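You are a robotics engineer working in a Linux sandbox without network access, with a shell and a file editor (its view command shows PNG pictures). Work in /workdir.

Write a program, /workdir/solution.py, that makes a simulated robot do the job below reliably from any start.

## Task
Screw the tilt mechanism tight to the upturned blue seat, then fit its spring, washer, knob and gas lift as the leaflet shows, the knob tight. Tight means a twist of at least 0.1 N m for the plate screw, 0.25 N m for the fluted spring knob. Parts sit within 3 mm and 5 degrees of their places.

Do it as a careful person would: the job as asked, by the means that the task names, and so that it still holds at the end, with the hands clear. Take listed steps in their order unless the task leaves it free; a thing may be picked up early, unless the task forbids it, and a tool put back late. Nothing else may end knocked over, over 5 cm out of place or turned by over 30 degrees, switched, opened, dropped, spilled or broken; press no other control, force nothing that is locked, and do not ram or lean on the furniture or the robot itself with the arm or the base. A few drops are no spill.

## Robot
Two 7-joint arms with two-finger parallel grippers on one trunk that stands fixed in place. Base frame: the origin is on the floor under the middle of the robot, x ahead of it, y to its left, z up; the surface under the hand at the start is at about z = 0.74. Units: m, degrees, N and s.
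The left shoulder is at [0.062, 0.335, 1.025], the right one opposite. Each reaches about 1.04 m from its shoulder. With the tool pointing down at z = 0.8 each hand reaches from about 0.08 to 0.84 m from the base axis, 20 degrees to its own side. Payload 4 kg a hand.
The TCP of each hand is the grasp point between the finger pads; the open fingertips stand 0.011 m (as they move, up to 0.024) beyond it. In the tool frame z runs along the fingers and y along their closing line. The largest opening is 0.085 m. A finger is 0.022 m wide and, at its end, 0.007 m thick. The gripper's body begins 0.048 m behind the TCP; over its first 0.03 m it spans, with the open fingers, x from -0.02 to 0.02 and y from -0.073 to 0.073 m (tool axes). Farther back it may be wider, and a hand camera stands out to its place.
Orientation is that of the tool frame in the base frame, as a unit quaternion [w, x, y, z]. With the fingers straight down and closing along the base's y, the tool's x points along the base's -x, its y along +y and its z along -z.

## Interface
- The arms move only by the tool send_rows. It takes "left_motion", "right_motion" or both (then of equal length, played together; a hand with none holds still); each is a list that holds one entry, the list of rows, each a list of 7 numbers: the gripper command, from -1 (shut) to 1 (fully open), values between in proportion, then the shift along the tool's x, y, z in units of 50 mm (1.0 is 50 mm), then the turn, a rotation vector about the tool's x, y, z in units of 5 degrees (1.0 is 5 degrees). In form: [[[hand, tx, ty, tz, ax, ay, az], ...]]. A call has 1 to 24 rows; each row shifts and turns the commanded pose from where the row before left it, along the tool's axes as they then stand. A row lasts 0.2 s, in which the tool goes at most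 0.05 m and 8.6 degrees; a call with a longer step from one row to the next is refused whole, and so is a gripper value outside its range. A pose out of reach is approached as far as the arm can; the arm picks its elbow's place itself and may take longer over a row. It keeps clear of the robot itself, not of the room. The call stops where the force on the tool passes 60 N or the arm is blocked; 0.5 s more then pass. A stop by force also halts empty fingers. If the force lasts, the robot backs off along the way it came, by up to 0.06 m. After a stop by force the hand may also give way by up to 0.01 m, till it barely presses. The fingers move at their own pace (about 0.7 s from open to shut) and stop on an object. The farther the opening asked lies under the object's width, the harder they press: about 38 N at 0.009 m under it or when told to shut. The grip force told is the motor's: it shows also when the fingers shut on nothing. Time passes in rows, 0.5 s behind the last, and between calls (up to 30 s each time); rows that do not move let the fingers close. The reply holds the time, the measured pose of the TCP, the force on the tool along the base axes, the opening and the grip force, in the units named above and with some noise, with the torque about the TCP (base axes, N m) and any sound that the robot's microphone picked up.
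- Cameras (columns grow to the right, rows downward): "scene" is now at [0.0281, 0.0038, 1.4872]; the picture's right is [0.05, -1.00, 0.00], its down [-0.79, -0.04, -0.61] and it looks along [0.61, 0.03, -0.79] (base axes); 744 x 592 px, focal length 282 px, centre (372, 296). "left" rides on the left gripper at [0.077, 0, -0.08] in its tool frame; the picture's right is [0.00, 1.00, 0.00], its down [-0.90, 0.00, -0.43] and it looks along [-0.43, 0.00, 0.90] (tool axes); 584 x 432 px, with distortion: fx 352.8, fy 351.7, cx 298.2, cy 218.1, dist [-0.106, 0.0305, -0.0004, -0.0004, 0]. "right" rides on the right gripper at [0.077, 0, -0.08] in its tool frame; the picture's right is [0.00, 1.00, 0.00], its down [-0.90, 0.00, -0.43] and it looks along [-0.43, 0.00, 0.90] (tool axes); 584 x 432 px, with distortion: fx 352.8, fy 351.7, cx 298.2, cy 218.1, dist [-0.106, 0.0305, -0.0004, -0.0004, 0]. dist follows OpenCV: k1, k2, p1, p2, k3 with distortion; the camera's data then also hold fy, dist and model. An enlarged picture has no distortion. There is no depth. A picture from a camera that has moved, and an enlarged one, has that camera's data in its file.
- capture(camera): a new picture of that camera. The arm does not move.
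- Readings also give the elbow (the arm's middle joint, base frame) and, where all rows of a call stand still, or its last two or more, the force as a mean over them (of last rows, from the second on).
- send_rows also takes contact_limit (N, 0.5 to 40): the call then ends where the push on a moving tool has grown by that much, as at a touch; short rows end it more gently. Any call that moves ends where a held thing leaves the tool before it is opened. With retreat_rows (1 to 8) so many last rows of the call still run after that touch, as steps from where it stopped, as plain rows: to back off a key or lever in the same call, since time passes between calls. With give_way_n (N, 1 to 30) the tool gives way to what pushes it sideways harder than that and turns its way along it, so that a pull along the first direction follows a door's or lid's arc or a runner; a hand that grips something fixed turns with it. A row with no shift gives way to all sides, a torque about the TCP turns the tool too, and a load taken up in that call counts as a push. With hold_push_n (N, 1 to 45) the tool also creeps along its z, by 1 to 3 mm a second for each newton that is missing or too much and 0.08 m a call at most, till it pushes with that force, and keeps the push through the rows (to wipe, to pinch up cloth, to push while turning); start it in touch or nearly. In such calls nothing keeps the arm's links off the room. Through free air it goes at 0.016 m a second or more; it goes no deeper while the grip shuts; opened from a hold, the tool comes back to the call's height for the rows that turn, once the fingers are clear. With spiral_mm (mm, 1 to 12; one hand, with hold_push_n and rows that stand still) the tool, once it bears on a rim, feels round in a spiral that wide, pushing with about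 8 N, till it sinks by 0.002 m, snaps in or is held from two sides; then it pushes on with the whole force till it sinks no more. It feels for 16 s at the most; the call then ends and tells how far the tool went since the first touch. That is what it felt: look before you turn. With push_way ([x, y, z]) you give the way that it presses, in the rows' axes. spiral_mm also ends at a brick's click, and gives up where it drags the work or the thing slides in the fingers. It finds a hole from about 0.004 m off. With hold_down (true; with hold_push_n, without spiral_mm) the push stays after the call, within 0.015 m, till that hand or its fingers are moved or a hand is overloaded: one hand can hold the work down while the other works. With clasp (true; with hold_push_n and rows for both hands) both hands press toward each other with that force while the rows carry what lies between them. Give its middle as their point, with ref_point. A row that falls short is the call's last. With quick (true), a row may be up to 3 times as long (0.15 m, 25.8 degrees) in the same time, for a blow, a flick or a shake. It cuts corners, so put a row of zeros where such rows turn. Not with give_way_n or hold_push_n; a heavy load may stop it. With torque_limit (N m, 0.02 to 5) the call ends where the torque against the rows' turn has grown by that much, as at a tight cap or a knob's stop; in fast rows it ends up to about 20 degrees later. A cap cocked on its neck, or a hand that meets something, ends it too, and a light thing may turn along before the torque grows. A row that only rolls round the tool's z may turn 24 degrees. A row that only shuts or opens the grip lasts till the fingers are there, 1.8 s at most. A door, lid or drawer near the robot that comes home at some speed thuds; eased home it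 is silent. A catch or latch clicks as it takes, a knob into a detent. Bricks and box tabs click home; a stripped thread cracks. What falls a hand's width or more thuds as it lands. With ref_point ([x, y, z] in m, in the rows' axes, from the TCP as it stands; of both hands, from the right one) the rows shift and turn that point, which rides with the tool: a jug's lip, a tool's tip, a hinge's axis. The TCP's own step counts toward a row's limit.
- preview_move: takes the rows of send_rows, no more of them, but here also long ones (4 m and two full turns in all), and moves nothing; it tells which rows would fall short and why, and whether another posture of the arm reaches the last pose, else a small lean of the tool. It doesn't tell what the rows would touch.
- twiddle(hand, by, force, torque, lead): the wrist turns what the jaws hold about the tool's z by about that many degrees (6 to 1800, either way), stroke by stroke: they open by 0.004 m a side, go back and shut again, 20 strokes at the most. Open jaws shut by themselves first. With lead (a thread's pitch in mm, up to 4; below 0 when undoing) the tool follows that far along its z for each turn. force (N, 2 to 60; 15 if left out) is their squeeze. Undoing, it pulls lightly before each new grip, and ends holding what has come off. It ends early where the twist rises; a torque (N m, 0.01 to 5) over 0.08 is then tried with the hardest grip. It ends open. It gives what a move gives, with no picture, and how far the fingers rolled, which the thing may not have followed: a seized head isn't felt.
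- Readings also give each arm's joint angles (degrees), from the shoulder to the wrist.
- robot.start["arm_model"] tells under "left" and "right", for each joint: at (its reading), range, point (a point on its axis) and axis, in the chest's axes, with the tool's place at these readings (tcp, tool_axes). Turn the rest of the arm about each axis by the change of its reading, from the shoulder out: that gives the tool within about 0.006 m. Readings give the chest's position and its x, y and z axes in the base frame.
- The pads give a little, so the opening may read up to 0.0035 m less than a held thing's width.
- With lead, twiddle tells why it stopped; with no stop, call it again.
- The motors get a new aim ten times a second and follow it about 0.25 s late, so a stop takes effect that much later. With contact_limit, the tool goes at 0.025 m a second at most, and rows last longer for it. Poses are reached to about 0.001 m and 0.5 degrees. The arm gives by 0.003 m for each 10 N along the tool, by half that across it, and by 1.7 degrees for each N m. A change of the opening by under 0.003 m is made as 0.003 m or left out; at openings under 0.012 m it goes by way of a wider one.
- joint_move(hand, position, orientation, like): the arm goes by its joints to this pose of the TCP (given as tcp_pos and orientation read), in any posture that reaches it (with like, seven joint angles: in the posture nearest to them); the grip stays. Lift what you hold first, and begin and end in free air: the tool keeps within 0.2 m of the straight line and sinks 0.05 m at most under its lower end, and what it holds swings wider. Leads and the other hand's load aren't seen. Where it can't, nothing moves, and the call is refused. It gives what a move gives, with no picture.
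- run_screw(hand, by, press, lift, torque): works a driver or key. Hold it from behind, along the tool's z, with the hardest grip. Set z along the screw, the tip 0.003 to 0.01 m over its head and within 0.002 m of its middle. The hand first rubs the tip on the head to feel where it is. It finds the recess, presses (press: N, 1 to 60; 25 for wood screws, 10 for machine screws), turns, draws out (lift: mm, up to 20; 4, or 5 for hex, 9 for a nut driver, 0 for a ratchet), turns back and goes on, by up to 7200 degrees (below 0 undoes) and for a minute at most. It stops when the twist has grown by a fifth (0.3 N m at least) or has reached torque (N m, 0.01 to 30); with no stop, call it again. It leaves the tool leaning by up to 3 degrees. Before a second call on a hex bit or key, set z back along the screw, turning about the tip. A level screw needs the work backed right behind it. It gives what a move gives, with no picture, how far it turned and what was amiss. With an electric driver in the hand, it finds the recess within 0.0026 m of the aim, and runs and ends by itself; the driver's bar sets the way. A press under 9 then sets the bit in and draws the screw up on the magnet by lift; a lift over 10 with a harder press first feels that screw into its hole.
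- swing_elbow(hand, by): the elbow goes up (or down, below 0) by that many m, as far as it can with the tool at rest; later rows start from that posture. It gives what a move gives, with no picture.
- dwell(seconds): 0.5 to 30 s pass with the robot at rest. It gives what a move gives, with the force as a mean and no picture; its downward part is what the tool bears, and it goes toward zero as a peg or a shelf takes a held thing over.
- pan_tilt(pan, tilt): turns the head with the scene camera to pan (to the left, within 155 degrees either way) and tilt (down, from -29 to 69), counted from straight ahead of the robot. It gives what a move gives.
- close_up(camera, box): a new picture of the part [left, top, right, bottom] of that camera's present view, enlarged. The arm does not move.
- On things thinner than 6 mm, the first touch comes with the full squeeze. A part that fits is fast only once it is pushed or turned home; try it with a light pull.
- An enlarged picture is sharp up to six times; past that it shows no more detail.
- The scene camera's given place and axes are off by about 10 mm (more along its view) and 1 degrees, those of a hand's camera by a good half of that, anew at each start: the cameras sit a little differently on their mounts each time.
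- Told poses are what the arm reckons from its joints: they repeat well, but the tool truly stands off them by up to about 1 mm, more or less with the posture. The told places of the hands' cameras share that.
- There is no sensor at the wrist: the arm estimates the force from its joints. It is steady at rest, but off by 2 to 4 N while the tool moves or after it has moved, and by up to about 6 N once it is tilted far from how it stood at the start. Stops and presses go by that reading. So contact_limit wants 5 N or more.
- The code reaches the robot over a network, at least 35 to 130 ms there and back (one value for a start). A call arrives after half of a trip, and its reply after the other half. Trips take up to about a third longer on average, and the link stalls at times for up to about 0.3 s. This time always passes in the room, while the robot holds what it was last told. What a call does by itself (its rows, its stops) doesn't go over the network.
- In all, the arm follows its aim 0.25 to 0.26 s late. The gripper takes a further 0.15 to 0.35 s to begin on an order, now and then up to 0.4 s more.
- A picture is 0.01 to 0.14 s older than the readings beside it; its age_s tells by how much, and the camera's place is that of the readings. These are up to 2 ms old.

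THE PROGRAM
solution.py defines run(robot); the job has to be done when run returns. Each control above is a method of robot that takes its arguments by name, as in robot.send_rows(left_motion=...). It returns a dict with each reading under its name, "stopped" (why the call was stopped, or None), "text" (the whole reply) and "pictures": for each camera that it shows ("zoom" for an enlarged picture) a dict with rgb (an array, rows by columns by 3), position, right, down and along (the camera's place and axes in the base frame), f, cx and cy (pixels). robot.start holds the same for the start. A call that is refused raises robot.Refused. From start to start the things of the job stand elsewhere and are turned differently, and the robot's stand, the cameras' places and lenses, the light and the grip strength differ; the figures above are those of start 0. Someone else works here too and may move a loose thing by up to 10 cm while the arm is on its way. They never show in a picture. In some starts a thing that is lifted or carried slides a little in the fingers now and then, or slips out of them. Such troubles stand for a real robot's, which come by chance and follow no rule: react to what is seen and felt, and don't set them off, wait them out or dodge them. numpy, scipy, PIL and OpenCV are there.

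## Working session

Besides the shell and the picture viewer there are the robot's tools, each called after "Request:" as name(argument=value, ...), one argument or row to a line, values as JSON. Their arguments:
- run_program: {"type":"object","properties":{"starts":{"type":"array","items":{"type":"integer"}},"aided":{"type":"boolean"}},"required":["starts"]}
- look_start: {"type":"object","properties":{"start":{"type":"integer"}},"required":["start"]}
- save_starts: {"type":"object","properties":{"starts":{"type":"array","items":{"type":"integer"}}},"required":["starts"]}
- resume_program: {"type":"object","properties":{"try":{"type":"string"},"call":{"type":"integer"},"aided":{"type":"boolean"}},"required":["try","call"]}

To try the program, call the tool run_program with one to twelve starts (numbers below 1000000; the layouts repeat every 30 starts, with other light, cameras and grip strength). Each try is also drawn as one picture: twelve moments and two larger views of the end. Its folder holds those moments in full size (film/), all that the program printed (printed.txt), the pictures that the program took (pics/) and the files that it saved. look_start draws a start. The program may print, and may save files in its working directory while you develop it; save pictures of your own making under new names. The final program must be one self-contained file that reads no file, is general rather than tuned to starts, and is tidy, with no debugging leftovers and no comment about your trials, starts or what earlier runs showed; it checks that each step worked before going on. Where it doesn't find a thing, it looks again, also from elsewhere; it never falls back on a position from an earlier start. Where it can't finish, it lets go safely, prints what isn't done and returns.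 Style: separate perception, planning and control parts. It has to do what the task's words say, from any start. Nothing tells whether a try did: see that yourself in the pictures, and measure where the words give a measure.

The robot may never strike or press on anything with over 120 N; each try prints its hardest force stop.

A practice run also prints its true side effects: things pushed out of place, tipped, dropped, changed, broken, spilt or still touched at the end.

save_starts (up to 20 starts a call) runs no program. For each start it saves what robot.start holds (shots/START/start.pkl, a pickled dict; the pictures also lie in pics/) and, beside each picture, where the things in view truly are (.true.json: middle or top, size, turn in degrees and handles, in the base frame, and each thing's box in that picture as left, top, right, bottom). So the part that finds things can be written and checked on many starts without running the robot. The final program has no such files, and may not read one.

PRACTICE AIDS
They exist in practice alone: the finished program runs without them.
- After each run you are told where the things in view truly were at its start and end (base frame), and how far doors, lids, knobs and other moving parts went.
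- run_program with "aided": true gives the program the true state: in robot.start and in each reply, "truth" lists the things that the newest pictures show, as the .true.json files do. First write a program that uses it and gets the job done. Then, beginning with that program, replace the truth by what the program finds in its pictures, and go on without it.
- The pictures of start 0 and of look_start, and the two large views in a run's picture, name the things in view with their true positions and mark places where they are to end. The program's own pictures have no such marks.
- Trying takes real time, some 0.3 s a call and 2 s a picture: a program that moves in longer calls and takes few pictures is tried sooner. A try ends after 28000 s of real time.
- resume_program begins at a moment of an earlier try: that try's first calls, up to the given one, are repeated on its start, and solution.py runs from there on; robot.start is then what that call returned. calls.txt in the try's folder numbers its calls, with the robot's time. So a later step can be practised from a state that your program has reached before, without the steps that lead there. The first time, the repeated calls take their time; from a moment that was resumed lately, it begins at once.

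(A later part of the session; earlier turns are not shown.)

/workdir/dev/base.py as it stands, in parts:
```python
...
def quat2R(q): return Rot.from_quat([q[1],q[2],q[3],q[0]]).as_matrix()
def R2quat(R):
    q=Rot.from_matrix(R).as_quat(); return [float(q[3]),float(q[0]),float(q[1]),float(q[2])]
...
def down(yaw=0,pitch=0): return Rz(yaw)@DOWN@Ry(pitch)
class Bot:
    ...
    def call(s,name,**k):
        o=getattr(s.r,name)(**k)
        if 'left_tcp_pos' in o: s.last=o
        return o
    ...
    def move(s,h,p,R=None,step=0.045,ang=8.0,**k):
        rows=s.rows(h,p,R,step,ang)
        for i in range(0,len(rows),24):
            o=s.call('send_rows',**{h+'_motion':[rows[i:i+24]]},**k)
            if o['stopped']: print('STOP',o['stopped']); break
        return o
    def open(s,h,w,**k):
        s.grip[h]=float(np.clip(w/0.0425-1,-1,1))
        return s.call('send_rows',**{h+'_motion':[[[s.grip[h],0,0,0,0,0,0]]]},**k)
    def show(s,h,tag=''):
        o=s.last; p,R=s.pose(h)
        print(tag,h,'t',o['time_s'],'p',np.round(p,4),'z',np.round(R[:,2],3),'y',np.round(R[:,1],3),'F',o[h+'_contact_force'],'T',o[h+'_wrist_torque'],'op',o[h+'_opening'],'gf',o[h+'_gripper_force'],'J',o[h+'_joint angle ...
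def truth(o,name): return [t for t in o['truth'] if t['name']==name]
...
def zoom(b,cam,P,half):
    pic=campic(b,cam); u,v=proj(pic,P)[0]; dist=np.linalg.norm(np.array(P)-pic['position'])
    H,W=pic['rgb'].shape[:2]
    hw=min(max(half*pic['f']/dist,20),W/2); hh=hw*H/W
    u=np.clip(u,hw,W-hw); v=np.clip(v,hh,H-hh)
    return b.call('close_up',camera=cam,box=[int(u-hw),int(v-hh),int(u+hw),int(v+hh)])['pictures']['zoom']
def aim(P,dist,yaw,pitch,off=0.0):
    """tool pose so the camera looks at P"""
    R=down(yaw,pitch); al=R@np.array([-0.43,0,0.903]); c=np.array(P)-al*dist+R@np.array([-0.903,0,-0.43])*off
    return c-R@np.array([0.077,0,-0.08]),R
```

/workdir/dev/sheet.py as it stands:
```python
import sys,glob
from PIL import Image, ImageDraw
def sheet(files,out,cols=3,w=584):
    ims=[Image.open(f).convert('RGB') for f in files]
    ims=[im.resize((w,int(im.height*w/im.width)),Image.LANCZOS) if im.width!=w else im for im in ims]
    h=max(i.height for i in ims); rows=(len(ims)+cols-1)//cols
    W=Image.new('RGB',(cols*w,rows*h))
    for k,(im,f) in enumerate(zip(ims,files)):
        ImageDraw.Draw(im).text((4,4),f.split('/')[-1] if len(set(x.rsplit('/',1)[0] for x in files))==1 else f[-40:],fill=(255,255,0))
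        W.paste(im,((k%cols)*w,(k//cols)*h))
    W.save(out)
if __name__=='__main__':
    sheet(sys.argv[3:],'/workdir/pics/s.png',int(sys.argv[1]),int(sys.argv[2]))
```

View /workdir/pics/s1.png

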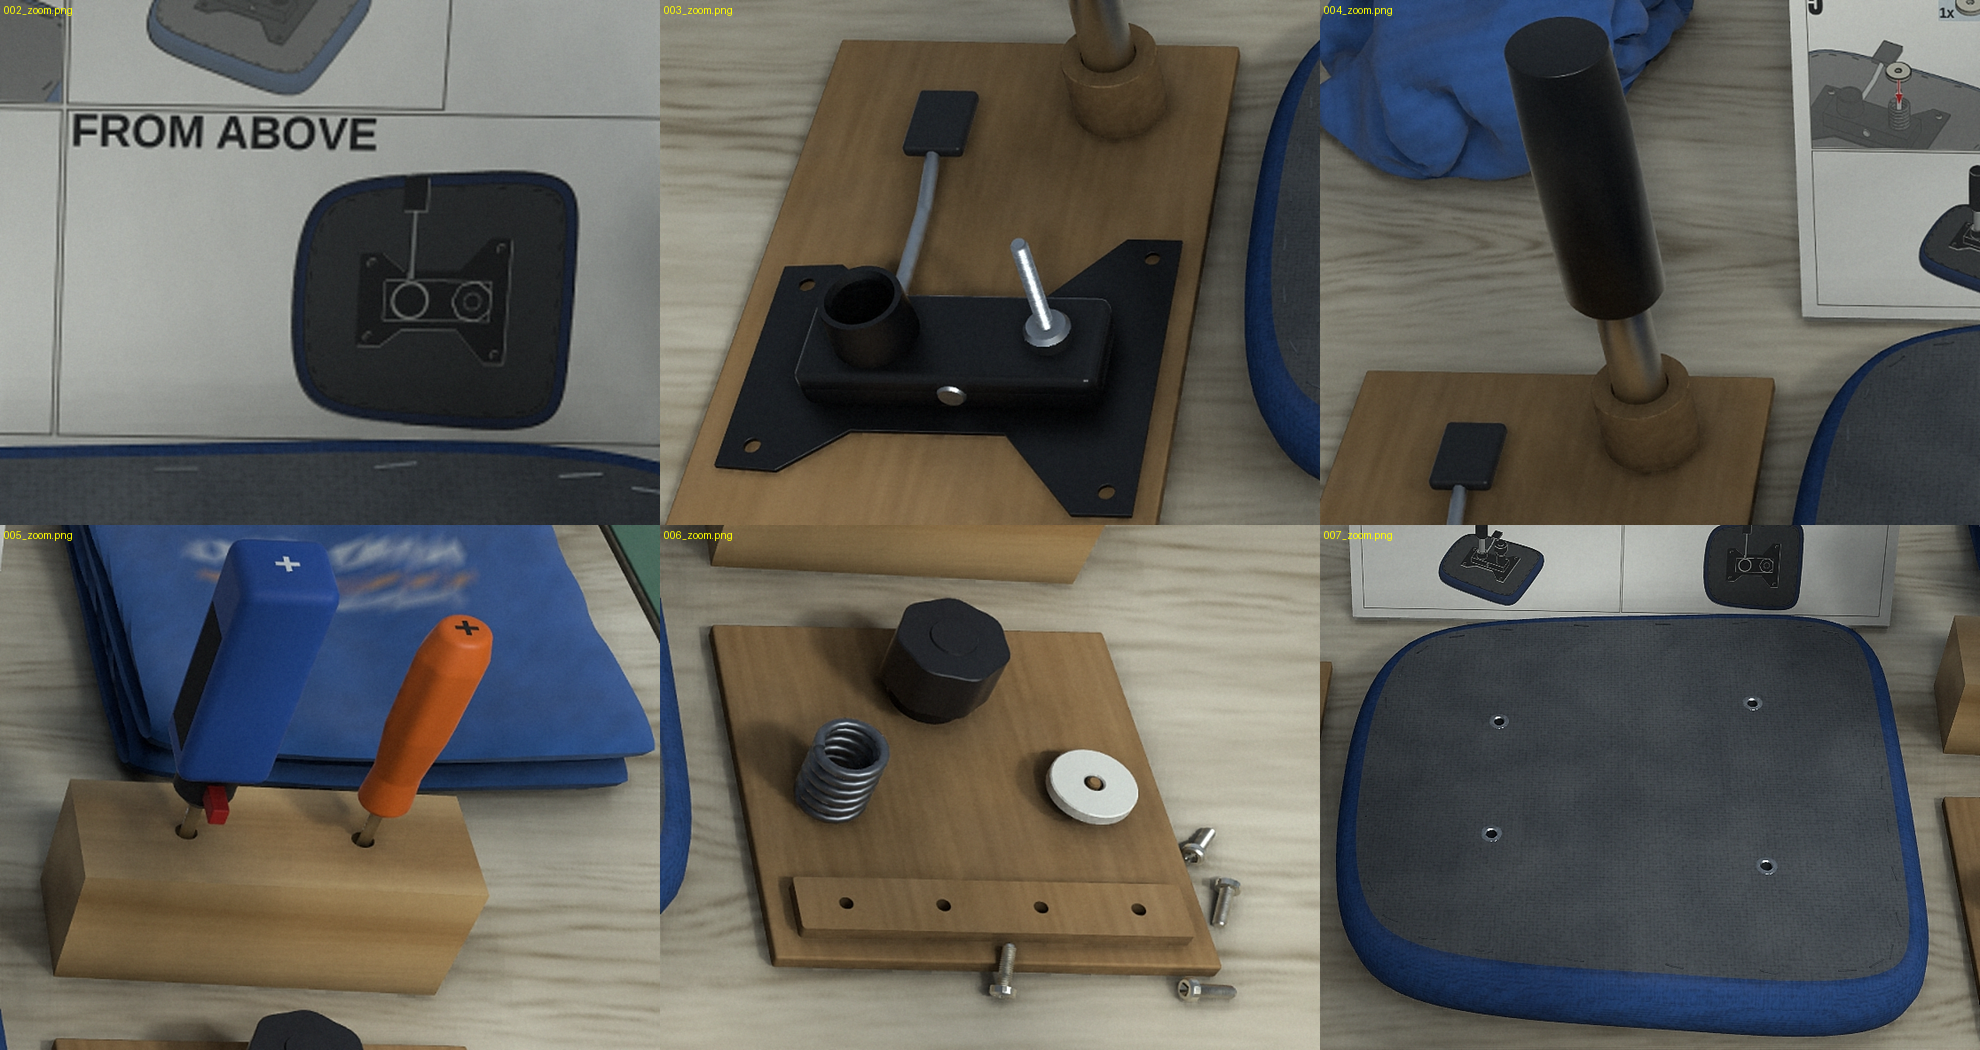

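View /workdir/pics/s2.png

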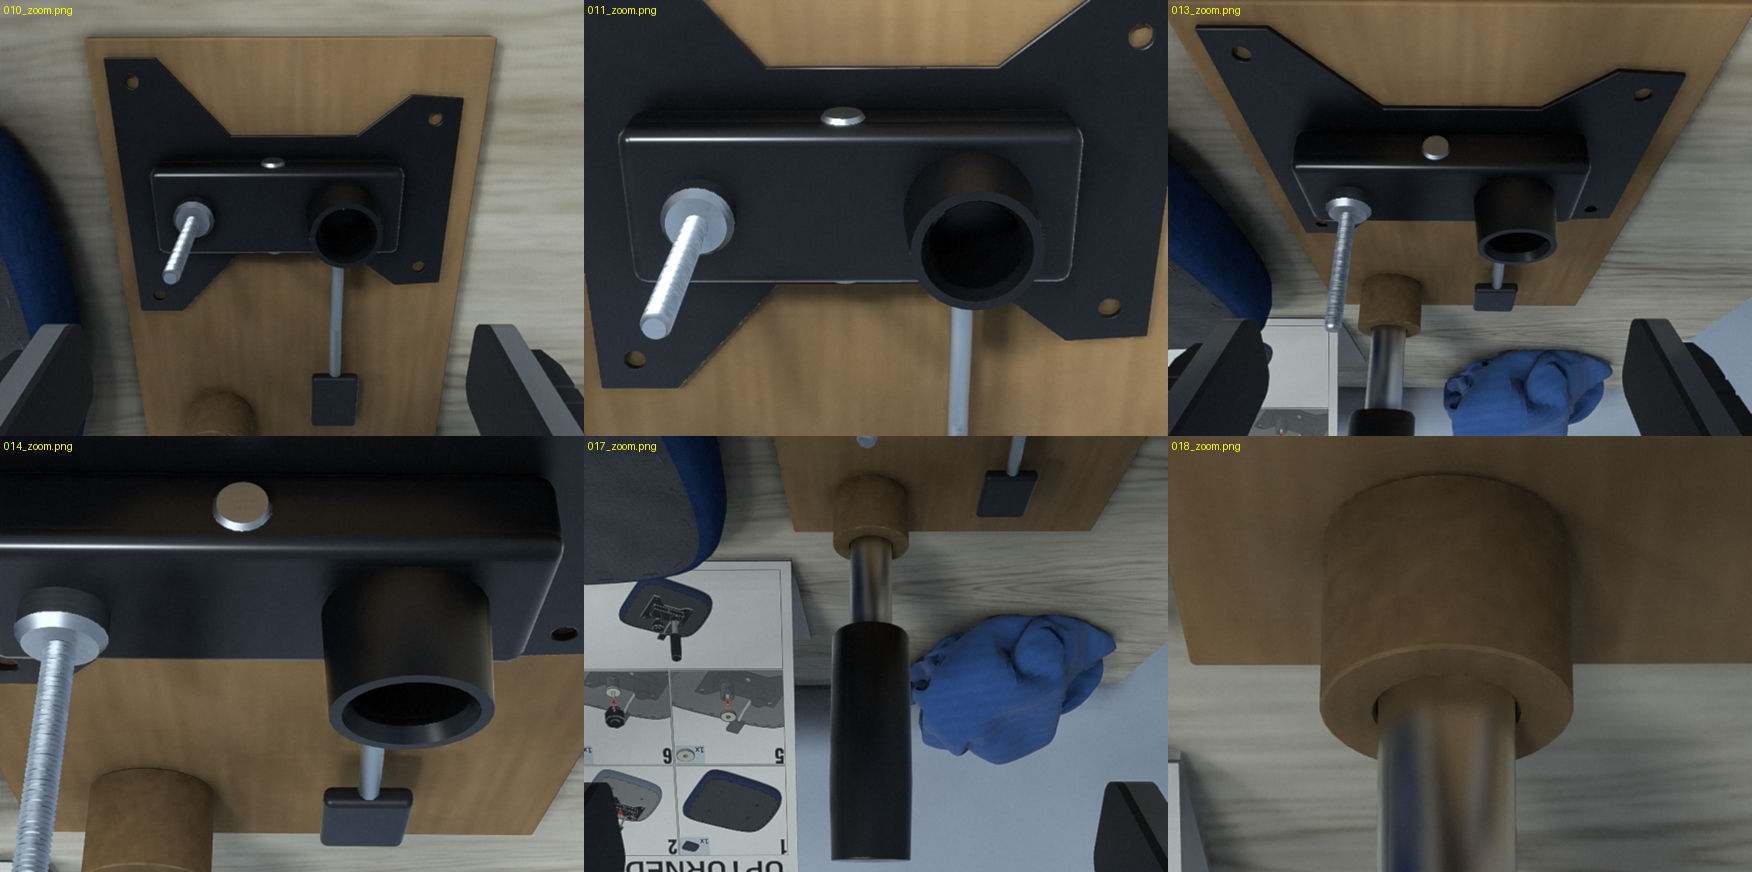

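View /workdir/pics/s3.png

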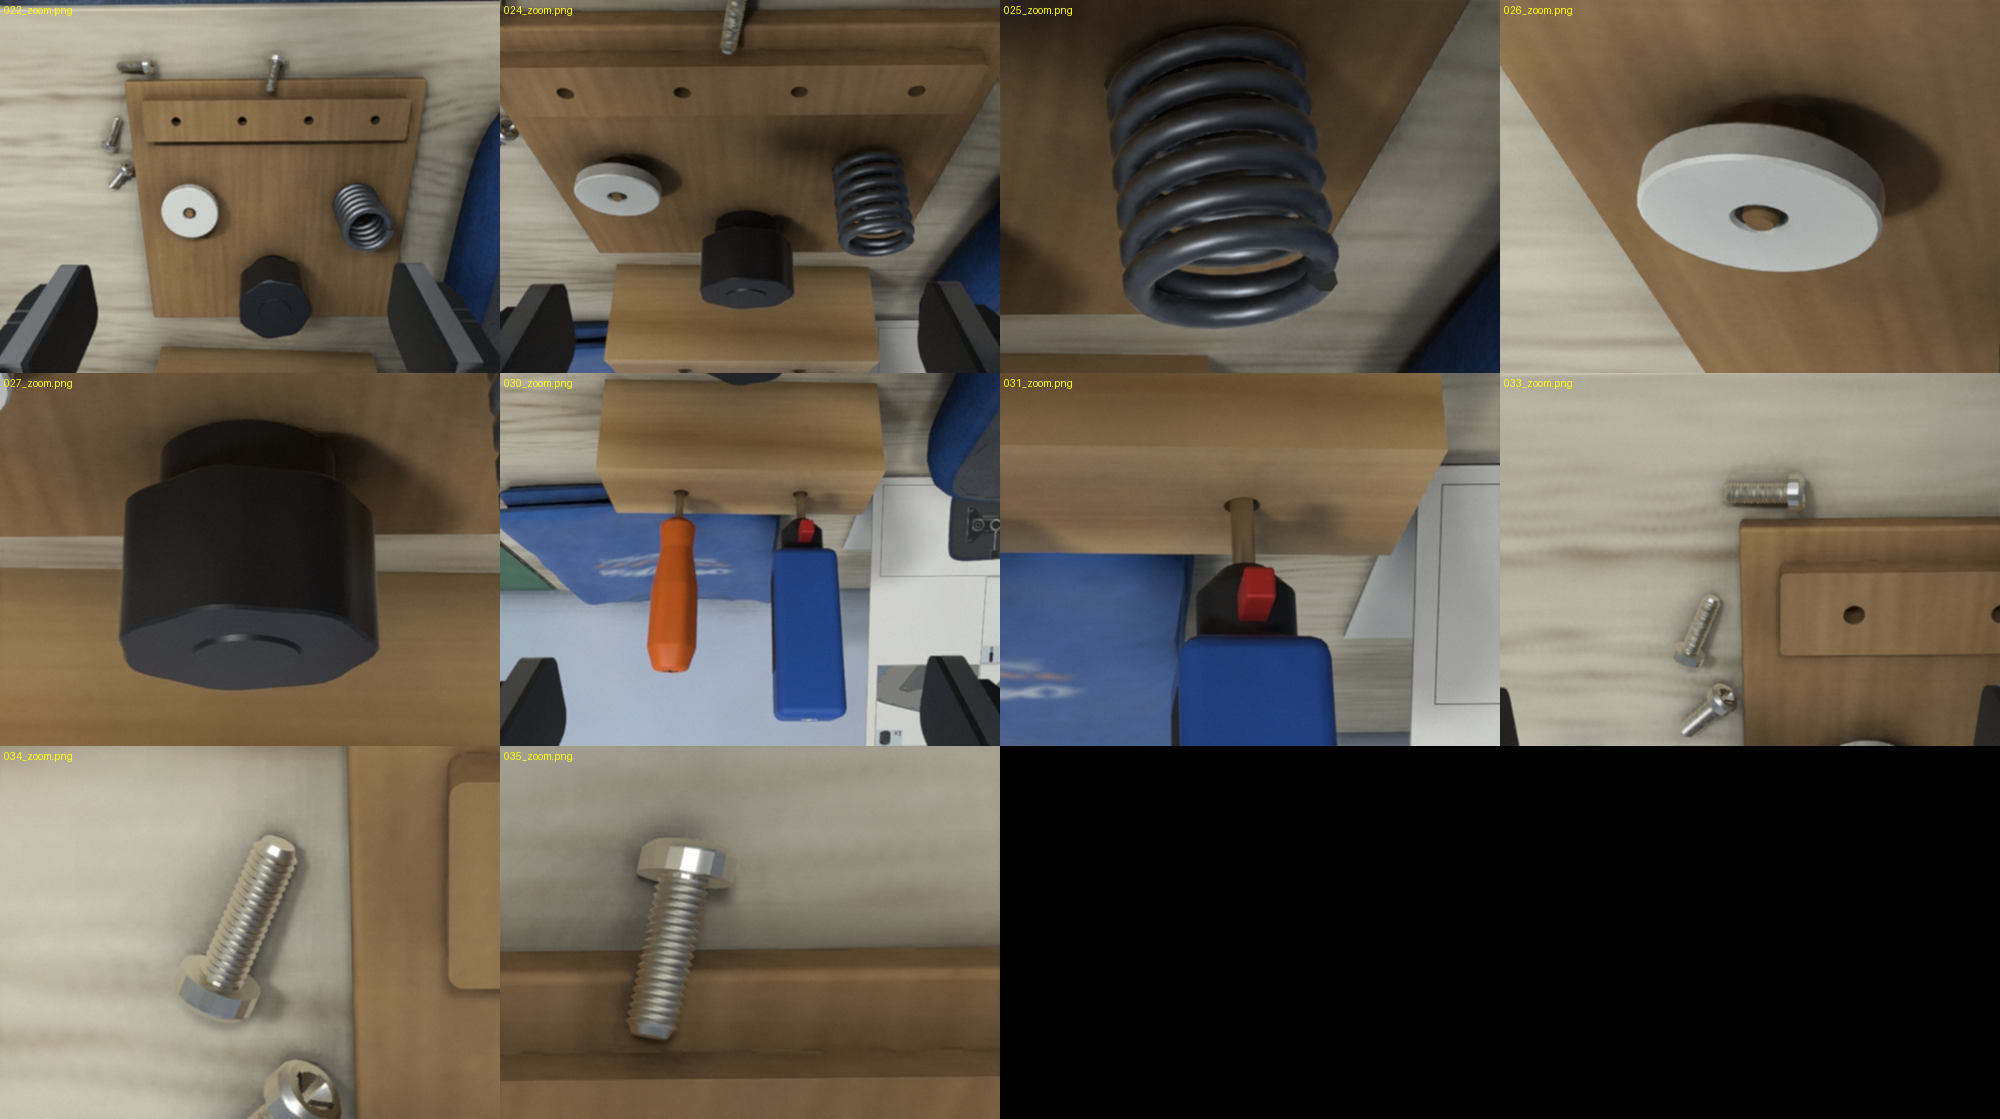

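```bash
cd /workdir && cat > dev/kin.py <<'E'
import numpy as np,pickle
from scipy.spatial.transform import Rotation as Rot
for s in (0,1,2):
    st=pickle.load(open(f'/workdir/shots/{s}/start.pkl','rb'))
    for h in('left','right'):
        m=st['arm_model'][h]; P=np.array(m['point']);A=np.array(m['axis']);q=np.array(m['at'])
        tcp=np.array(m['tcp']);T=np.array(m['tool_axes']).T
        P=P.copy();A=A.copy()
        for i in range(7):
            R=Rot.from_rotvec(A[i]/np.linalg.norm(A[i])*np.radians(-q[i])).as_matrix();c=P[i].copy()
            P[i+1:]=(P[i+1:]-c)@R.T+c;A[i+1:]=A[i+1:]@R.T;tcp=R@(tcp-c)+c;T=R@T
        print(s,h);print(np.round(P,4).tolist());print(np.round(A,3).tolist());print(np.round(tcp,4),np.round(T,3).tolist())
E
python3 dev/kin.py
cat > dev/e1.py <<'E'
def run(robot):
    b=Bot(robot)
    c=np.array(truth(robot.start,'blue task seat')[0]['centre']); c[2]=0.795
    log=[]
    def snap(h):
        z=b.call('close_up',camera=h,box=[0,0,584,432])['pictures']['zoom']
        log.append((h,{k:v for k,v in b.last.items() if k not in('pictures','truth')},z))
    b.move('left',[0.45,0.45,1.12],down())
    for h,sg in(('right',-1),('left',1)):
        for yaw,pitch,d in [(0,0,0.3),(-50,0,0.3),(-100,0,0.3),(-100,15,0.3),(0,-20,0.3),(0,-20,0.4),(50,-10,0.3),(20,0,0.25)]:
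            p,R=aim(c,d,yaw*(1 if h=='right' else -1),pitch)
            o=b.move(h,p,R); b.show(h,str(np.round(p,3))); snap(h)
        b.move(h,[0.45,0.45*sg,1.12],down())
    pickle.dump(log,open('log.pkl','wb'))
E
cat dev/base.py dev/e1.py > solution.py
```

```text
0 left
[[0.06, 0.33, -0.1284], [0.06, 0.3353, -0.0], [0.06, 0.3418, 0.2104], [0.06, 0.3353, 0.4208], [0.06, 0.329, 0.6292], [0.06, 0.3288, 0.7351], [0.0599, 0.3286, 0.9025]]
[[0.0, 0.0, -1.0], [0.0, 1.0, 0.0], [0.0, -0.0, 1.0], [0.0, 1.0, 0.0], [-0.0, 0.0, 1.0], [0.0, 1.0, -0.0], [-0.0, 0.0, 1.0]]
[0.06   0.3286 1.0446] [[-1.0, -0.0, -0.0], [0.0, -1.0, 0.0], [-0.0, 0.0, 1.0]]
0 right
[[0.06, -0.33, -0.1284], [0.06, -0.3354, 0.0], [0.06, -0.3417, 0.2104], [0.06, -0.3354, 0.4207], [0.06, -0.329, 0.6291], [0.06, -0.3288, 0.7351], [0.06, -0.3286, 0.9026]]
[[0.0, 0.0, 1.0], [0.0, 1.0, 0.0], [-0.0, 0.0, -1.0], [-0.0, 1.0, -0.0], [-0.0, -0.0, -1.0], [-0.0, 1.0, -0.0], [-0.0, -0.0, -1.0]]
[ 0.0601 -0.3285  1.0446] [[-1.0, -0.0, 0.0], [0.0, -1.0, 0.0], [0.0, 0.0, 1.0]]
1 left
[[0.06, 0.33, -0.1284], [0.06, 0.3354, -0.0], [0.06, 0.3417, 0.2104], [0.06, 0.3354, 0.4207], [0.0599, 0.329, 0.6292], [0.06, 0.3288, 0.7351], [0.0599, 0.3287, 0.9026]]
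[[0.0, 0.0, -1.0], [0.0, 1.0, 0.0], [0.0, -0.0, 1.0], [0.0, 1.0, -0.0], [0.0, 0.0, 1.0], [0.0, 1.0, -0.0], [0.0, -0.0, 1.0]]
[0.0599 0.3286 1.0446] [[-1.0, -0.0, 0.0], [0.0, -1.0, -0.0], [0.0, -0.0, 1.0]]
1 right
[[0.06, -0.33, -0.1284], [0.06, -0.3354, 0.0], [0.06, -0.3417, 0.2104], [0.0599, -0.3353, 0.4208], [0.06, -0.3289, 0.6293], [0.0599, -0.3288, 0.7352], [0.0599, -0.3285, 0.9027]]
[[0.0, 0.0, 1.0], [-0.0, 1.0, 0.0], [0.0, -0.0, -1.0], [-0.0, 1.0, -0.0], [0.0, -0.0, -1.0], [-0.0, 1.0, -0.0], [0.0, -0.0, -1.0]]
[ 0.0599 -0.3285  1.0447] [[-1.0, 0.0, -0.0], [-0.0, -1.0, 0.0], [-0.0, 0.0, 1.0]]
2 left
[[0.06, 0.33, -0.1284], [0.06, 0.3354, 0.0], [0.06, 0.3417, 0.2104], [0.06, 0.3354, 0.4207], [0.0599, 0.329, 0.6292], [0.06, 0.3288, 0.7351], [0.0599, 0.3287, 0.9026]]
[[0.0, 0.0, -1.0], [-0.0, 1.0, 0.0], [0.0, -0.0, 1.0], [-0.0, 1.0, -0.0], [0.0, 0.0, 1.0], [-0.0, 1.0, 0.0], [0.0, -0.0, 1.0]]
[0.06   0.3287 1.0446] [[-1.0, 0.0, 0.0], [-0.0, -1.0, -0.0], [0.0, -0.0, 1.0]]
2 right
[[0.06, -0.33, -0.1284], [0.06, -0.3354, 0.0], [0.06, -0.3418, 0.2104], [0.06, -0.3353, 0.4208], [0.06, -0.3291, 0.6292], [0.06, -0.3288, 0.7351], [0.0599, -0.3287, 0.9026]]
[[0.0, 0.0, 1.0], [-0.0, 1.0, 0.0], [0.0, 0.0, -1.0], [-0.0, 1.0, -0.0], [-0.0, -0.0, -1.0], [0.0, 1.0, 0.0], [-0.0, 0.0, -1.0]]
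[ 0.0599 -0.3287  1.0446] [[-1.0, 0.0, 0.0], [-0.0, -1.0, -0.0], [0.0, -0.0, 1.0]]
```

Request:
run_program(
  starts=[0],
  aided=true,
)

```text
start 0: the program ran to its end; ended at 42 s after 35 calls; force stops 0; side effects: none; picture: runs/006_start0/film.png
truly, at the start (base frame, m): blue task seat middle [0.648, -0.037, 0.767], turned -90.0 degrees; small tilt mechanism middle [0.608, 0.296, 0.798], turned -90.0 degrees; tilt spring middle [0.568, -0.301, 0.77], turned -90.0 degrees; spring washer middle [0.568, -0.421, 0.762], turned -90.0 degrees; short gas lift middle [0.753, 0.243, 0.871], turned -90.0 degrees; plate screw middle [0.473, -0.363, 0.75], turned 166.0 degrees; plate screw middle [0.515, -0.475, 0.744], turned 64.0 degrees; plate screw middle [0.549, -0.475, 0.744], turned -102.0 degrees; plate screw middle [0.469, -0.454, 0.744], turned -148.0 degrees; fluted spring knob middle [0.633, -0.361, 0.771], turned -90.0 degrees; knob board middle [0.578, -0.361, 0.753], turned -90.0 degrees; cross screwdriver middle [0.756, -0.41, 0.841], turned -92.0 degrees; electric cross screwdriver middle [0.758, -0.324, 0.899], turned -92.0 degrees; way bar (green end pushed in: it drives in; red: o middle [0.754, -0.324, 0.848], slid to 0.005 (shut -0.005, open 0.005); mechanism board middle [0.638, 0.298, 0.764], turned -90.0 degrees; electric cross screwdriver shaft middle [0.759, -0.324, 0.795], turned to -0.1 degrees (shut 0.0, open 360.0)
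truly, at the end (base frame, m): blue task seat middle [0.648, -0.037, 0.767], turned -90.0 degrees; small tilt mechanism middle [0.608, 0.296, 0.798], turned -90.0 degrees; tilt spring middle [0.568, -0.301, 0.77], turned -90.0 degrees; spring washer middle [0.568, -0.421, 0.762], turned -90.0 degrees; short gas lift middle [0.753, 0.243, 0.871], turned -90.0 degrees; plate screw middle [0.473, -0.363, 0.75], turned 166.0 degrees; plate screw middle [0.515, -0.475, 0.744], turned 64.0 degrees; plate screw middle [0.549, -0.475, 0.744], turned -102.0 degrees; plate screw middle [0.469, -0.454, 0.744], turned -148.0 degrees; fluted spring knob middle [0.633, -0.361, 0.771], turned -90.0 degrees; electric cross screwdriver middle [0.758, -0.324, 0.899], turned -92.0 degrees; cross screwdriver middle [0.756, -0.41, 0.841], turned -92.0 degrees; knob board middle [0.578, -0.361, 0.753], turned -90.0 degrees; way bar (green end pushed in: it drives in; red: o middle [0.754, -0.324, 0.848], slid to 0.005 (shut -0.005, open 0.005); mechanism board middle [0.638, 0.298, 0.764], turned -90.0 degrees
truly, parts that move: way bar (green end pushed in: it drives in; red: o slides from -5 (shut) to 5 (open) mm: 5 at the start, 5 to 5 on the way, 5 at the end; electric cross screwdriver shaft turns from 0 (shut) to 360 (open) degrees: -0.1 at the start, -0.1 to -0.1 on the way, -0.1 at the end
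7] stop None
[ 0.463 -0.037  1.027] right t 12.5 p [ 0.462  -0.0361  1.0268] z [ 0.345 -0.005 -0.939] y [ 0.005  1.    -0.003] F [0.7, -1.3, -0.5] T [-0.23, 0.1, 0.18] op 0.0851 gf 0.1 J [86.1, 70.6, 125.4, 95.0, -71.3, 102.2, -160.5] stop None
[ 0.594 -0.102  0.974] right t 14.6 p [ 0.5941 -0.1016  0.9736] z [ 0.103  0.137 -0.985] y [-0.772  0.635  0.007] F [0.4, -0.7, 0.6] T [-0.12, -0.08, 0.26] op 0.0851 gf 0.1 J [56.3, 62.4, 96.9, 75.1, -74.1, 100.4, -108.0] stop None
[ 0.619 -0.047  0.941] right t 16.4 p [ 0.6199 -0.0476  0.9403] z [ 0.003 -0.008 -1.   ] y [-0.333  0.943 -0.008] F [1.5, 0.7, -0.1] T [-0.22, 0.38, -0.1] op 0.0851 gf 0.0 J [51.5, 68.0, 91.7, 52.3, -72.8, 104.4, -157.3] stop None
[ 0.596 -0.037  0.986] left t 23.7 p [ 0.5981 -0.0352  0.9883] z [ 0.  0. -1.] y [0.002 1.    0.   ] F [0.2, -2.1, -0.4] T [0.3, -0.07, -0.1] op 0.0851 gf 0.0 J [23.4, 58.5, -48.2, 32.0, 39.9, 98.2, 133.1] stop None
[ 0.615 -0.077  0.986] left t 26.1 p [ 0.613  -0.0755  0.9855] z [ 0.004 -0.005 -1.   ] y [-0.768  0.641 -0.006] F [-0.4, -1.1, 1.0] T [0.24, -0.16, 0.0] op 0.0851 gf 0.1 J [35.7, 68.3, -38.6, 2.2, 38.0, 109.5, 92.7] stop None
[ 0.657 -0.088  0.986] left t 27.1 p [ 0.6129 -0.0755  0.9858] z [ 0.005 -0.006 -1.   ] y [-0.767  0.642 -0.008] F [-0.5, -1.1, 1.1] T [0.24, -0.17, 0.01] op 0.0851 gf 0.1 J [35.7, 68.3, -38.6, 2.3, 38.0, 109.5, 92.7] stop None
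[ 0.648 -0.038  0.993] left t 29.9 p [ 0.6468 -0.0392  0.9921] z [ 0.048 -0.252 -0.967] y [-0.984 -0.179 -0.002] F [0.3, -0.9, -1.1] T [0.12, -0.03, 0.02] op 0.0851 gf 0.1 J [15.6, 55.8, -42.2, 37.4, 24.4, 82.7, 40.2] stop None
[ 0.534 -0.037  0.957] left t 33.4 p [ 0.5343 -0.0364  0.9572] z [ 0.344 -0.005 -0.939] y [ 0.005  1.    -0.003] F [1.4, -0.9, 0.1] T [0.21, 0.04, 0.1] op 0.0851 gf 0.1 J [18.5, 42.2, -48.7, 79.6, 52.5, 66.1, 103.5] stop None
[ 0.463 -0.037  1.027] left t 34.6 p [ 0.4624 -0.0374  1.0271] z [ 0.339  0.001 -0.941] y [-0.006  1.    -0.001] F [0.3, -1.5, 0.1] T [0.16, -0.05, -0.05] op 0.0851 gf 0.0 J [19.7, 33.6, -53.6, 81.4, 46.9, 73.8, 100.9] stop None
[0.594 0.028 0.974] left t 36.8 p [0.5939 0.0276 0.9739] z [ 0.107 -0.132 -0.985] y [ 0.771  0.637 -0.001] F [-1.4, -0.5, 1.7] T [0.08, -0.31, 0.11] op 0.0851 gf 0.0 J [0.9, 52.9, -66.3, 64.4, 47.9, 78.6, 173.7] stop None
[ 0.619 -0.027  0.941] left t 38.3 p [ 0.6199 -0.0266  0.9404] z [ 0.  0. -1.] y [0.333 0.943 0.   ] F [1.7, -0.5, 0.6] T [0.03, 0.05, -0.03] op 0.0851 gf 0.0 J [20.4, 62.9, -53.5, 34.3, 45.9, 94.4, 152.0] stop None
```

```bash
cd /workdir; ls runs/006_start0; F=($(ls runs/006_start0/pics/*zoom.png)); python3 dev/sheet.py 4 480 ${F[@]:0:8}
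```

```text
calls.txt
film
film.png
log.pkl
pics
printed.txt
solution.py
```

View /workdir/pics/s.png

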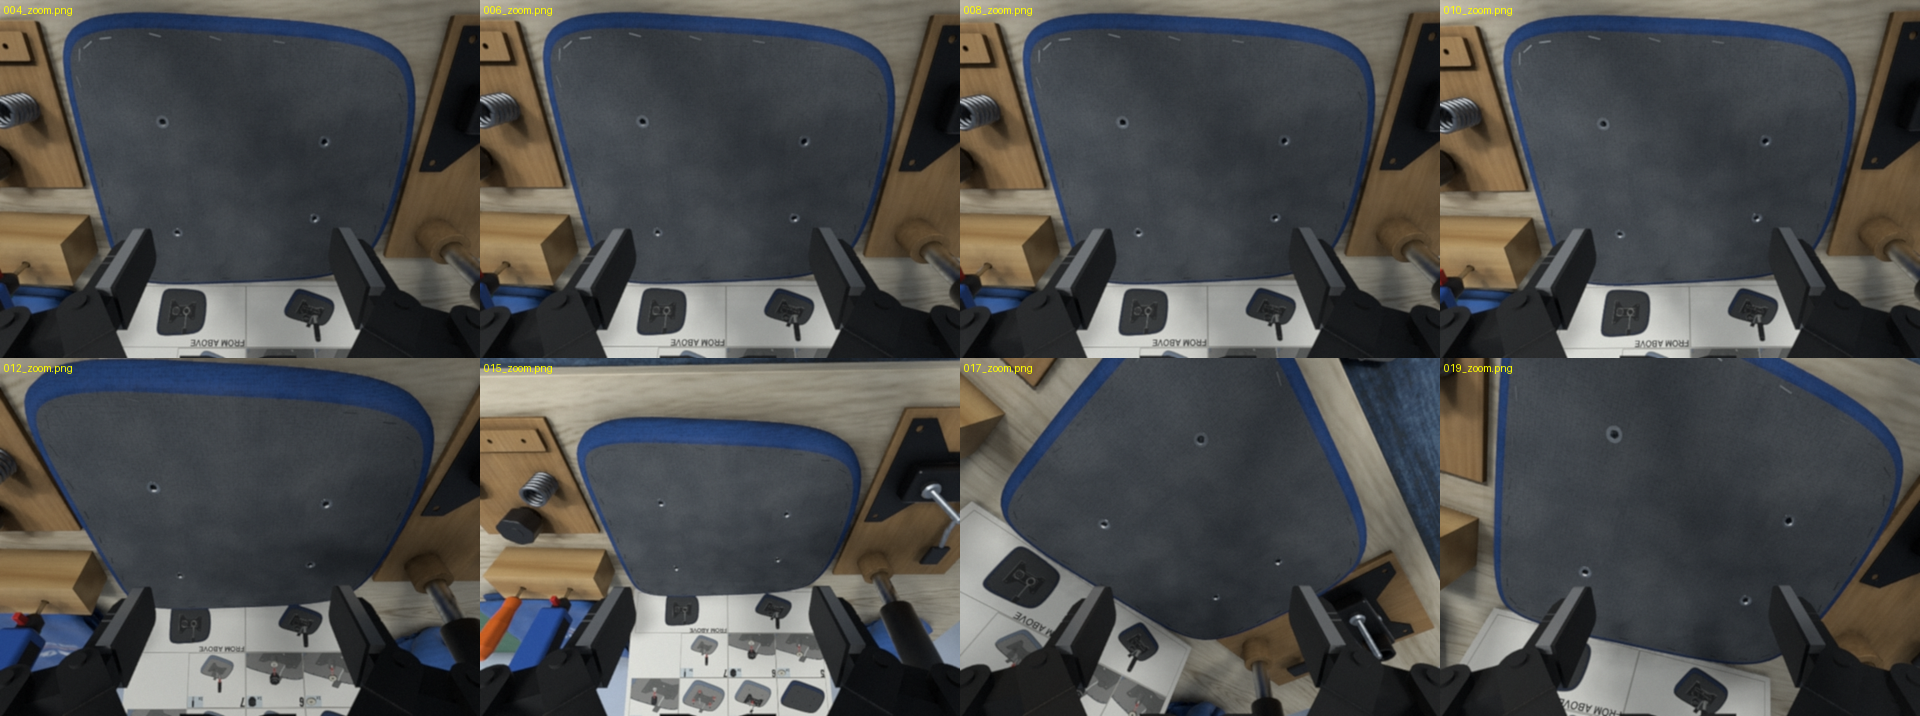

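```bash
cd /workdir && cat > dev/ba.py <<'E'
import sys; sys.path.insert(0,'/workdir/dev')
from base import *
from scipy.optimize import least_squares
np.set_printoptions(precision=3,suppress=True,linewidth=160)
log=pickle.load(open(sys.argv[1],'rb'))
sift=cv2.SIFT_create(contrastThreshold=0.01)
def camR(z): 
    M=np.c_[z['right'],z['down'],z['along']];u,s,v=np.linalg.svd(M);return u@v
for hand in('right','left'):
    V=[]
    for h,o,z in log:
        if h!=hand: continue
        p=np.array(o[h+'_tcp_pos']);R=quat2R(o[h+'_orientation'])
        if V and np.linalg.norm(V[-1]['p']-p)<0.005 and np.abs(V[-1]['R']-R).max()<0.02: continue
        g=cv2.cvtColor(z['rgb'],cv2.COLOR_RGB2GRAY)
        m=np.full(g.shape,255,np.uint8); m[270:,:200]=0; m[270:,390:]=0; m[420:]=0
        k,d=sift.detectAndCompute(g,m)
        V.append(dict(p=p,R=R,c=z['position'],C=camR(z),x=(np.array([a.pt for a in k])-0.25+0.5-[z['cx'],z['cy']])/z['f'],d=d,f=z['f']))
        print(hand,len(k),(R.T@(z['position']-p))*1000,Rot.from_matrix(R.T@camR(z)).as_rotvec(degrees=True),z['f'],z['cx'],z['cy'],z['rgb'].shape)
    M=[]
    for i in range(len(V)):
        for j in range(i):
            if np.linalg.norm(V[i]['c']-V[j]['c'])<0.02: continue
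            mm=cv2.BFMatcher().knnMatch(V[i]['d'],V[j]['d'],k=2)
            mm=[a for a,b in mm if a.distance<0.75*b.distance]
            M.append((i,j,np.c_[V[i]['x'][[a.queryIdx for a in mm]],np.ones(len(mm))],np.c_[V[j]['x'][[a.trainIdx for a in mm]],np.ones(len(mm))]))
    def res(x,free=False):
        out=[];dR=Rot.from_rotvec(x[3:6]).as_matrix()
        cs=[v['c']+v['R']@x[:3]+(x[6+6*k:9+6*k] if free else 0) for k,v in enumerate(V)]
        Cs=[(Rot.from_rotvec(x[9+6*k:12+6*k]).as_matrix() if free else np.eye(3))@v['C']@dR for k,v in enumerate(V)]
        for i,j,a,b in M:
            A=a@Cs[i].T;B=b@Cs[j].T;t=cs[i]-cs[j]
            n1=np.cross(t,B)@Cs[i];n2=np.cross(t,A)@Cs[j]
            out.append(np.sum(A*np.cross(t,B),1)/np.sqrt((n1[:,:2]**2).sum(1)+(n2[:,:2]**2).sum(1))*V[0]['f'])
        r=np.concatenate(out)
        return np.r_[r,x[6:]/np.tile([3e-4]*3+[6e-4]*3,len(V))*0.3] if free else r
    x=np.zeros(6)
    for sc in(5,1,0.3): x=least_squares(res,x,loss='cauchy',f_scale=sc,x_scale=1e-3).x
    r=res(x);print('n',len(r),'inl',(abs(r)<1).sum(),'med',np.median(abs(r[abs(r)<1.5])),'t',x[:3]*1000,'r',np.degrees(x[3:]))
    y=least_squares(lambda x:res(x,True),np.r_[x,np.zeros(6*len(V))],loss='cauchy',f_scale=0.3,x_scale=1e-3).x
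    r=res(y,True);print('free med',np.median(abs(r[abs(r)<1.5])),'t',y[:3]*1000,'r',np.degrees(y[3:6]));print(y[6:].reshape(-1,6)*[1e3,1e3,1e3,57.3,57.3,57.3])
E
python3 dev/ba.py runs/006_start0/log.pkl
```

```text
right 637 [ 76.793  -1.026 -79.611] [-20.018 -19.87   88.378] 322.6 298.1 219.9 (436, 584, 3)
right 618 [ 77.072  -0.103 -79.342] [-19.829 -19.978  88.281] 322.6 298.1 219.9 (436, 584, 3)
right 993 [ 77.266  -1.017 -79.088] [-19.911 -19.901  88.403] 322.6 298.1 219.9 (436, 584, 3)
right 804 [ 77.726  -0.785 -79.265] [-19.949 -20.025  88.435] 322.6 298.1 219.9 (436, 584, 3)
right 389 [ 77.087  -0.453 -79.347] [-19.997 -19.971  88.492] 322.6 298.1 219.9 (436, 584, 3)
n 713 inl 393 med 0.22613333181621395 t [  6.201   2.545 -12.099] r [ 0.124 -0.44   0.31 ]
free med 0.190891281419871 t [  5.423   3.4   -11.657] r [ 0.144 -0.641  0.356]
[[ 0.07  -0.016 -0.031  0.001 -0.    -0.003]
 [-0.081 -0.013  0.377  0.014  0.013 -0.006]
 [ 0.035  0.26   0.046  0.002 -0.012  0.012]
 [ 0.029  0.008 -0.449 -0.002  0.002  0.017]
 [-0.057 -0.168 -0.022 -0.045 -0.01  -0.109]]
left 761 [ 76.399  -0.653 -79.3  ] [-20.045 -19.93   88.396] 322.6 298.1 219.9 (436, 584, 3)
left 1083 [ 77.059  -0.93  -79.139] [-19.917 -19.939  88.452] 322.6 298.1 219.9 (436, 584, 3)
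left 906 [ 77.787  -0.482 -79.295] [-20.043 -19.984  88.462] 322.6 298.1 219.9 (436, 584, 3)
left 873 [ 76.569  -0.714 -79.009] [-19.934 -20.007  88.41 ] 322.6 298.1 219.9 (436, 584, 3)
left 1123 [ 76.622  -0.466 -78.832] [-19.926 -19.989  88.517] 322.6 298.1 219.9 (436, 584, 3)
left 1002 [ 76.238   0.257 -79.142] [-19.891 -19.977  88.397] 322.6 298.1 219.9 (436, 584, 3)
left 698 [ 76.188  -0.182 -79.2  ] [-19.995 -20.02   88.496] 322.6 298.1 219.9 (436, 584, 3)
n 1152 inl 607 med 0.2716891084991132 t [-0.469  2.965 -3.238] r [ 0.472 -0.181  0.005]
free med 0.14620119085772096 t [ 0.316  3.349 -3.304] r [ 0.322 -0.231  0.151]
[[-0.06   0.078  0.038 -0.064  0.01  -0.009]
 [-0.042  0.044 -0.11   0.008 -0.048 -0.025]
 [ 0.224 -0.022  0.056 -0.007 -0.001  0.002]
 [-0.06   0.245  0.312  0.005  0.02  -0.006]
 [-0.062  0.025 -0.079  0.022  0.001  0.021]
 [ 0.034 -0.305 -0.104 -0.012  0.004  0.003]
 [ 0.039 -0.141  0.023  0.005 -0.016  0.047]]
```

```bash
cd /workdir && cat > dev/e1.py <<'E'
def run(robot):
    b=Bot(robot); f=open('out.txt','w')
    def P(*a): print(*a,file=f,flush=True)
    def sh(tag,h='right'): P(tag,b.last['time_s'],b.last[h+'_tcp_pos'],b.last[h+'_orientation'],b.last[h+'_contact_force'],b.last[h+'_opening'],b.last[h+'_joint angles'])
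    b.move('right',[0.5,-0.55,0.95],down()); sh('moved')
    for i in range(2): b.call('dwell',seconds=0.5); sh('dwell')
    for i in range(2): b.call('send_rows',right_motion=[[[1,0,0,0,0,0,0]]]); sh('zero')
    for i in range(4): b.call('send_rows',right_motion=[[[1,0,0.0003/0.05,0,0,0,0]]]); sh('y+0.3')
    for i in range(3): b.call('send_rows',right_motion=[[[1,0,0,0.001/0.05,0,0,0]]]); sh('z+1')
    b.call('send_rows',right_motion=[[[1,0,0.9,0,0,0,0]]*2+[[1,0,0,0,0,0,0]]*2]); sh('y+90 settle')
    b.call('dwell',seconds=0.5); sh('dwell')
    o=robot.preview_move(right_motion=[[[1,-2,0,0,0,0,0],[1,0,0,0,0,0,18],[1,0,0,0,0,0,-36]]]); P({k:v for k,v in o.items() if k not in('truth','pictures')})
    o=robot.preview_move(right_motion=[[[1,-2,0,0,0,0,0],[1,0,0,0,0,0,-18]]]); P({k:v for k,v in o.items() if k not in('truth','pictures')})
    o=robot.preview_move(right_motion=[[[1,-8,0,0,0,0,0]]]); P({k:v for k,v in o.items() if k not in('truth','pictures')})
    log=[]
    def snap(h,box):
        z=b.call('close_up',camera=h,box=box)['pictures']['zoom']
        log.append((h,{k:v for k,v in b.last.items() if k not in('pictures','truth')},z))
    b.move('right',[0.55,-0.52,0.84],down())
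    for w in (0.085,0.05,0.025,0.012,0.0):
        b.open('right',w); b.call('dwell',seconds=0.5); sh('open %f'%w)
        snap('right',[0,0,584,432] if w>0.06 else [152,216,444,432])
    snap('right',[248,250,348,324])
    b.open('right',0.02)
    b.move('right',[0.45,-0.1,1.0],down()); b.move('left',[0.45,0.22,1.0],down(-90,-55)); b.call('dwell',seconds=0.5)
    sh('r');sh('l','left')
    snap('left',[0,0,584,432])
    z=zoom(b,'scene',[0.45,-0.1,1.1],0.2); log.append(('scene',{k:v for k,v in b.last.items() if k not in('pictures','truth')},z))
    b.move('right',[0.45,-0.1,1.0],down(90)); b.call('dwell',seconds=0.5)
    z=zoom(b,'scene',[0.45,-0.1,1.1],0.2); log.append(('scene',{k:v for k,v in b.last.items() if k not in('pictures','truth')},z))
    o=robot.joint_move(hand='right',position=[0.45,-0.2,1.05],orientation=R2quat(down(180,30))); b.last=o; sh('jm'); P(o['text'][:200])
    pickle.dump(log,open('log.pkl','wb'))
E
cat dev/base.py dev/e1.py > solution.py
```

```text
(no output)
```

Request:
run_program(
  starts=[0],
)

```text
start 0: the program ran to its end; ended at 45 s after 44 calls; force stops 0; side effects: none; picture: runs/007_start0/film.png
truly, at the start (base frame, m): blue task seat middle [0.648, -0.037, 0.767], turned -90.0 degrees; small tilt mechanism middle [0.608, 0.296, 0.798], turned -90.0 degrees; tilt spring middle [0.568, -0.301, 0.77], turned -90.0 degrees; spring washer middle [0.568, -0.421, 0.762], turned -90.0 degrees; short gas lift middle [0.753, 0.243, 0.871], turned -90.0 degrees; plate screw middle [0.473, -0.363, 0.75], turned 166.0 degrees; plate screw middle [0.515, -0.475, 0.744], turned 64.0 degrees; plate screw middle [0.549, -0.475, 0.744], turned -102.0 degrees; plate screw middle [0.469, -0.454, 0.744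], turned -148.0 degrees; fluted spring knob middle [0.633, -0.361, 0.771], turned -90.0 degrees; knob board middle [0.578, -0.361, 0.753], turned -90.0 degrees; cross screwdriver middle [0.756, -0.41, 0.841], turned -92.0 degrees; electric cross screwdriver middle [0.758, -0.324, 0.899], turned -92.0 degrees; way bar (green end pushed in: it drives in; red: o middle [0.754, -0.324, 0.848], slid to 0.005 (shut -0.005, open 0.005); mechanism board middle [0.638, 0.298, 0.764], turned -90.0 degrees; electric cross screwdriver shaft middle [0.759, -0.324, 0.795], turned to -0.1 degrees (shut 0.0, open 360.0)
truly, at the end (base frame, m): blue task seat middle [0.648, -0.037, 0.767], turned -90.0 degrees; small tilt mechanism middle [0.608, 0.296, 0.798], turned -90.0 degrees; tilt spring middle [0.568, -0.301, 0.77], turned -90.0 degrees; spring washer middle [0.568, -0.421, 0.762], turned -90.0 degrees; short gas lift middle [0.753, 0.243, 0.871], turned -90.0 degrees; plate screw middle [0.473, -0.363, 0.75], turned 166.0 degrees; plate screw middle [0.515, -0.475, 0.744], turned 64.0 degrees; plate screw middle [0.549, -0.475, 0.744], turned -102.0 degrees; plate screw middle [0.469, -0.454, 0.744], turned -148.0 degrees; fluted spring knob middle [0.633, -0.361, 0.771], turned -90.0 degrees; mechanism board middle [0.638, 0.298, 0.764], turned -90.0 degrees; electric cross screwdriver middle [0.758, -0.324, 0.899], turned -92.0 degrees; knob board middle [0.578, -0.361, 0.753], turned -90.0 degrees; way bar (green end pushed in: it drives in; red: o middle [0.754, -0.324, 0.848], slid to 0.005 (shut -0.005, open 0.005); cross screwdriver middle [0.756, -0.41, 0.841], turned -92.0 degrees; electric cross screwdriver shaft middle [0.759, -0.324, 0.795], turned to -0.1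 degrees (shut 0.0, open 360.0)
truly, parts that move: way bar (green end pushed in: it drives in; red: o slides from -5 (shut) to 5 (open) mm: 5 at the start, 5 to 5 on the way, 5 at the end; electric cross screwdriver shaft turns from 0 (shut) to 360 (open) degrees: -0.1 at the start, -0.1 to -0.1 on the way, -0.1 at the end
```

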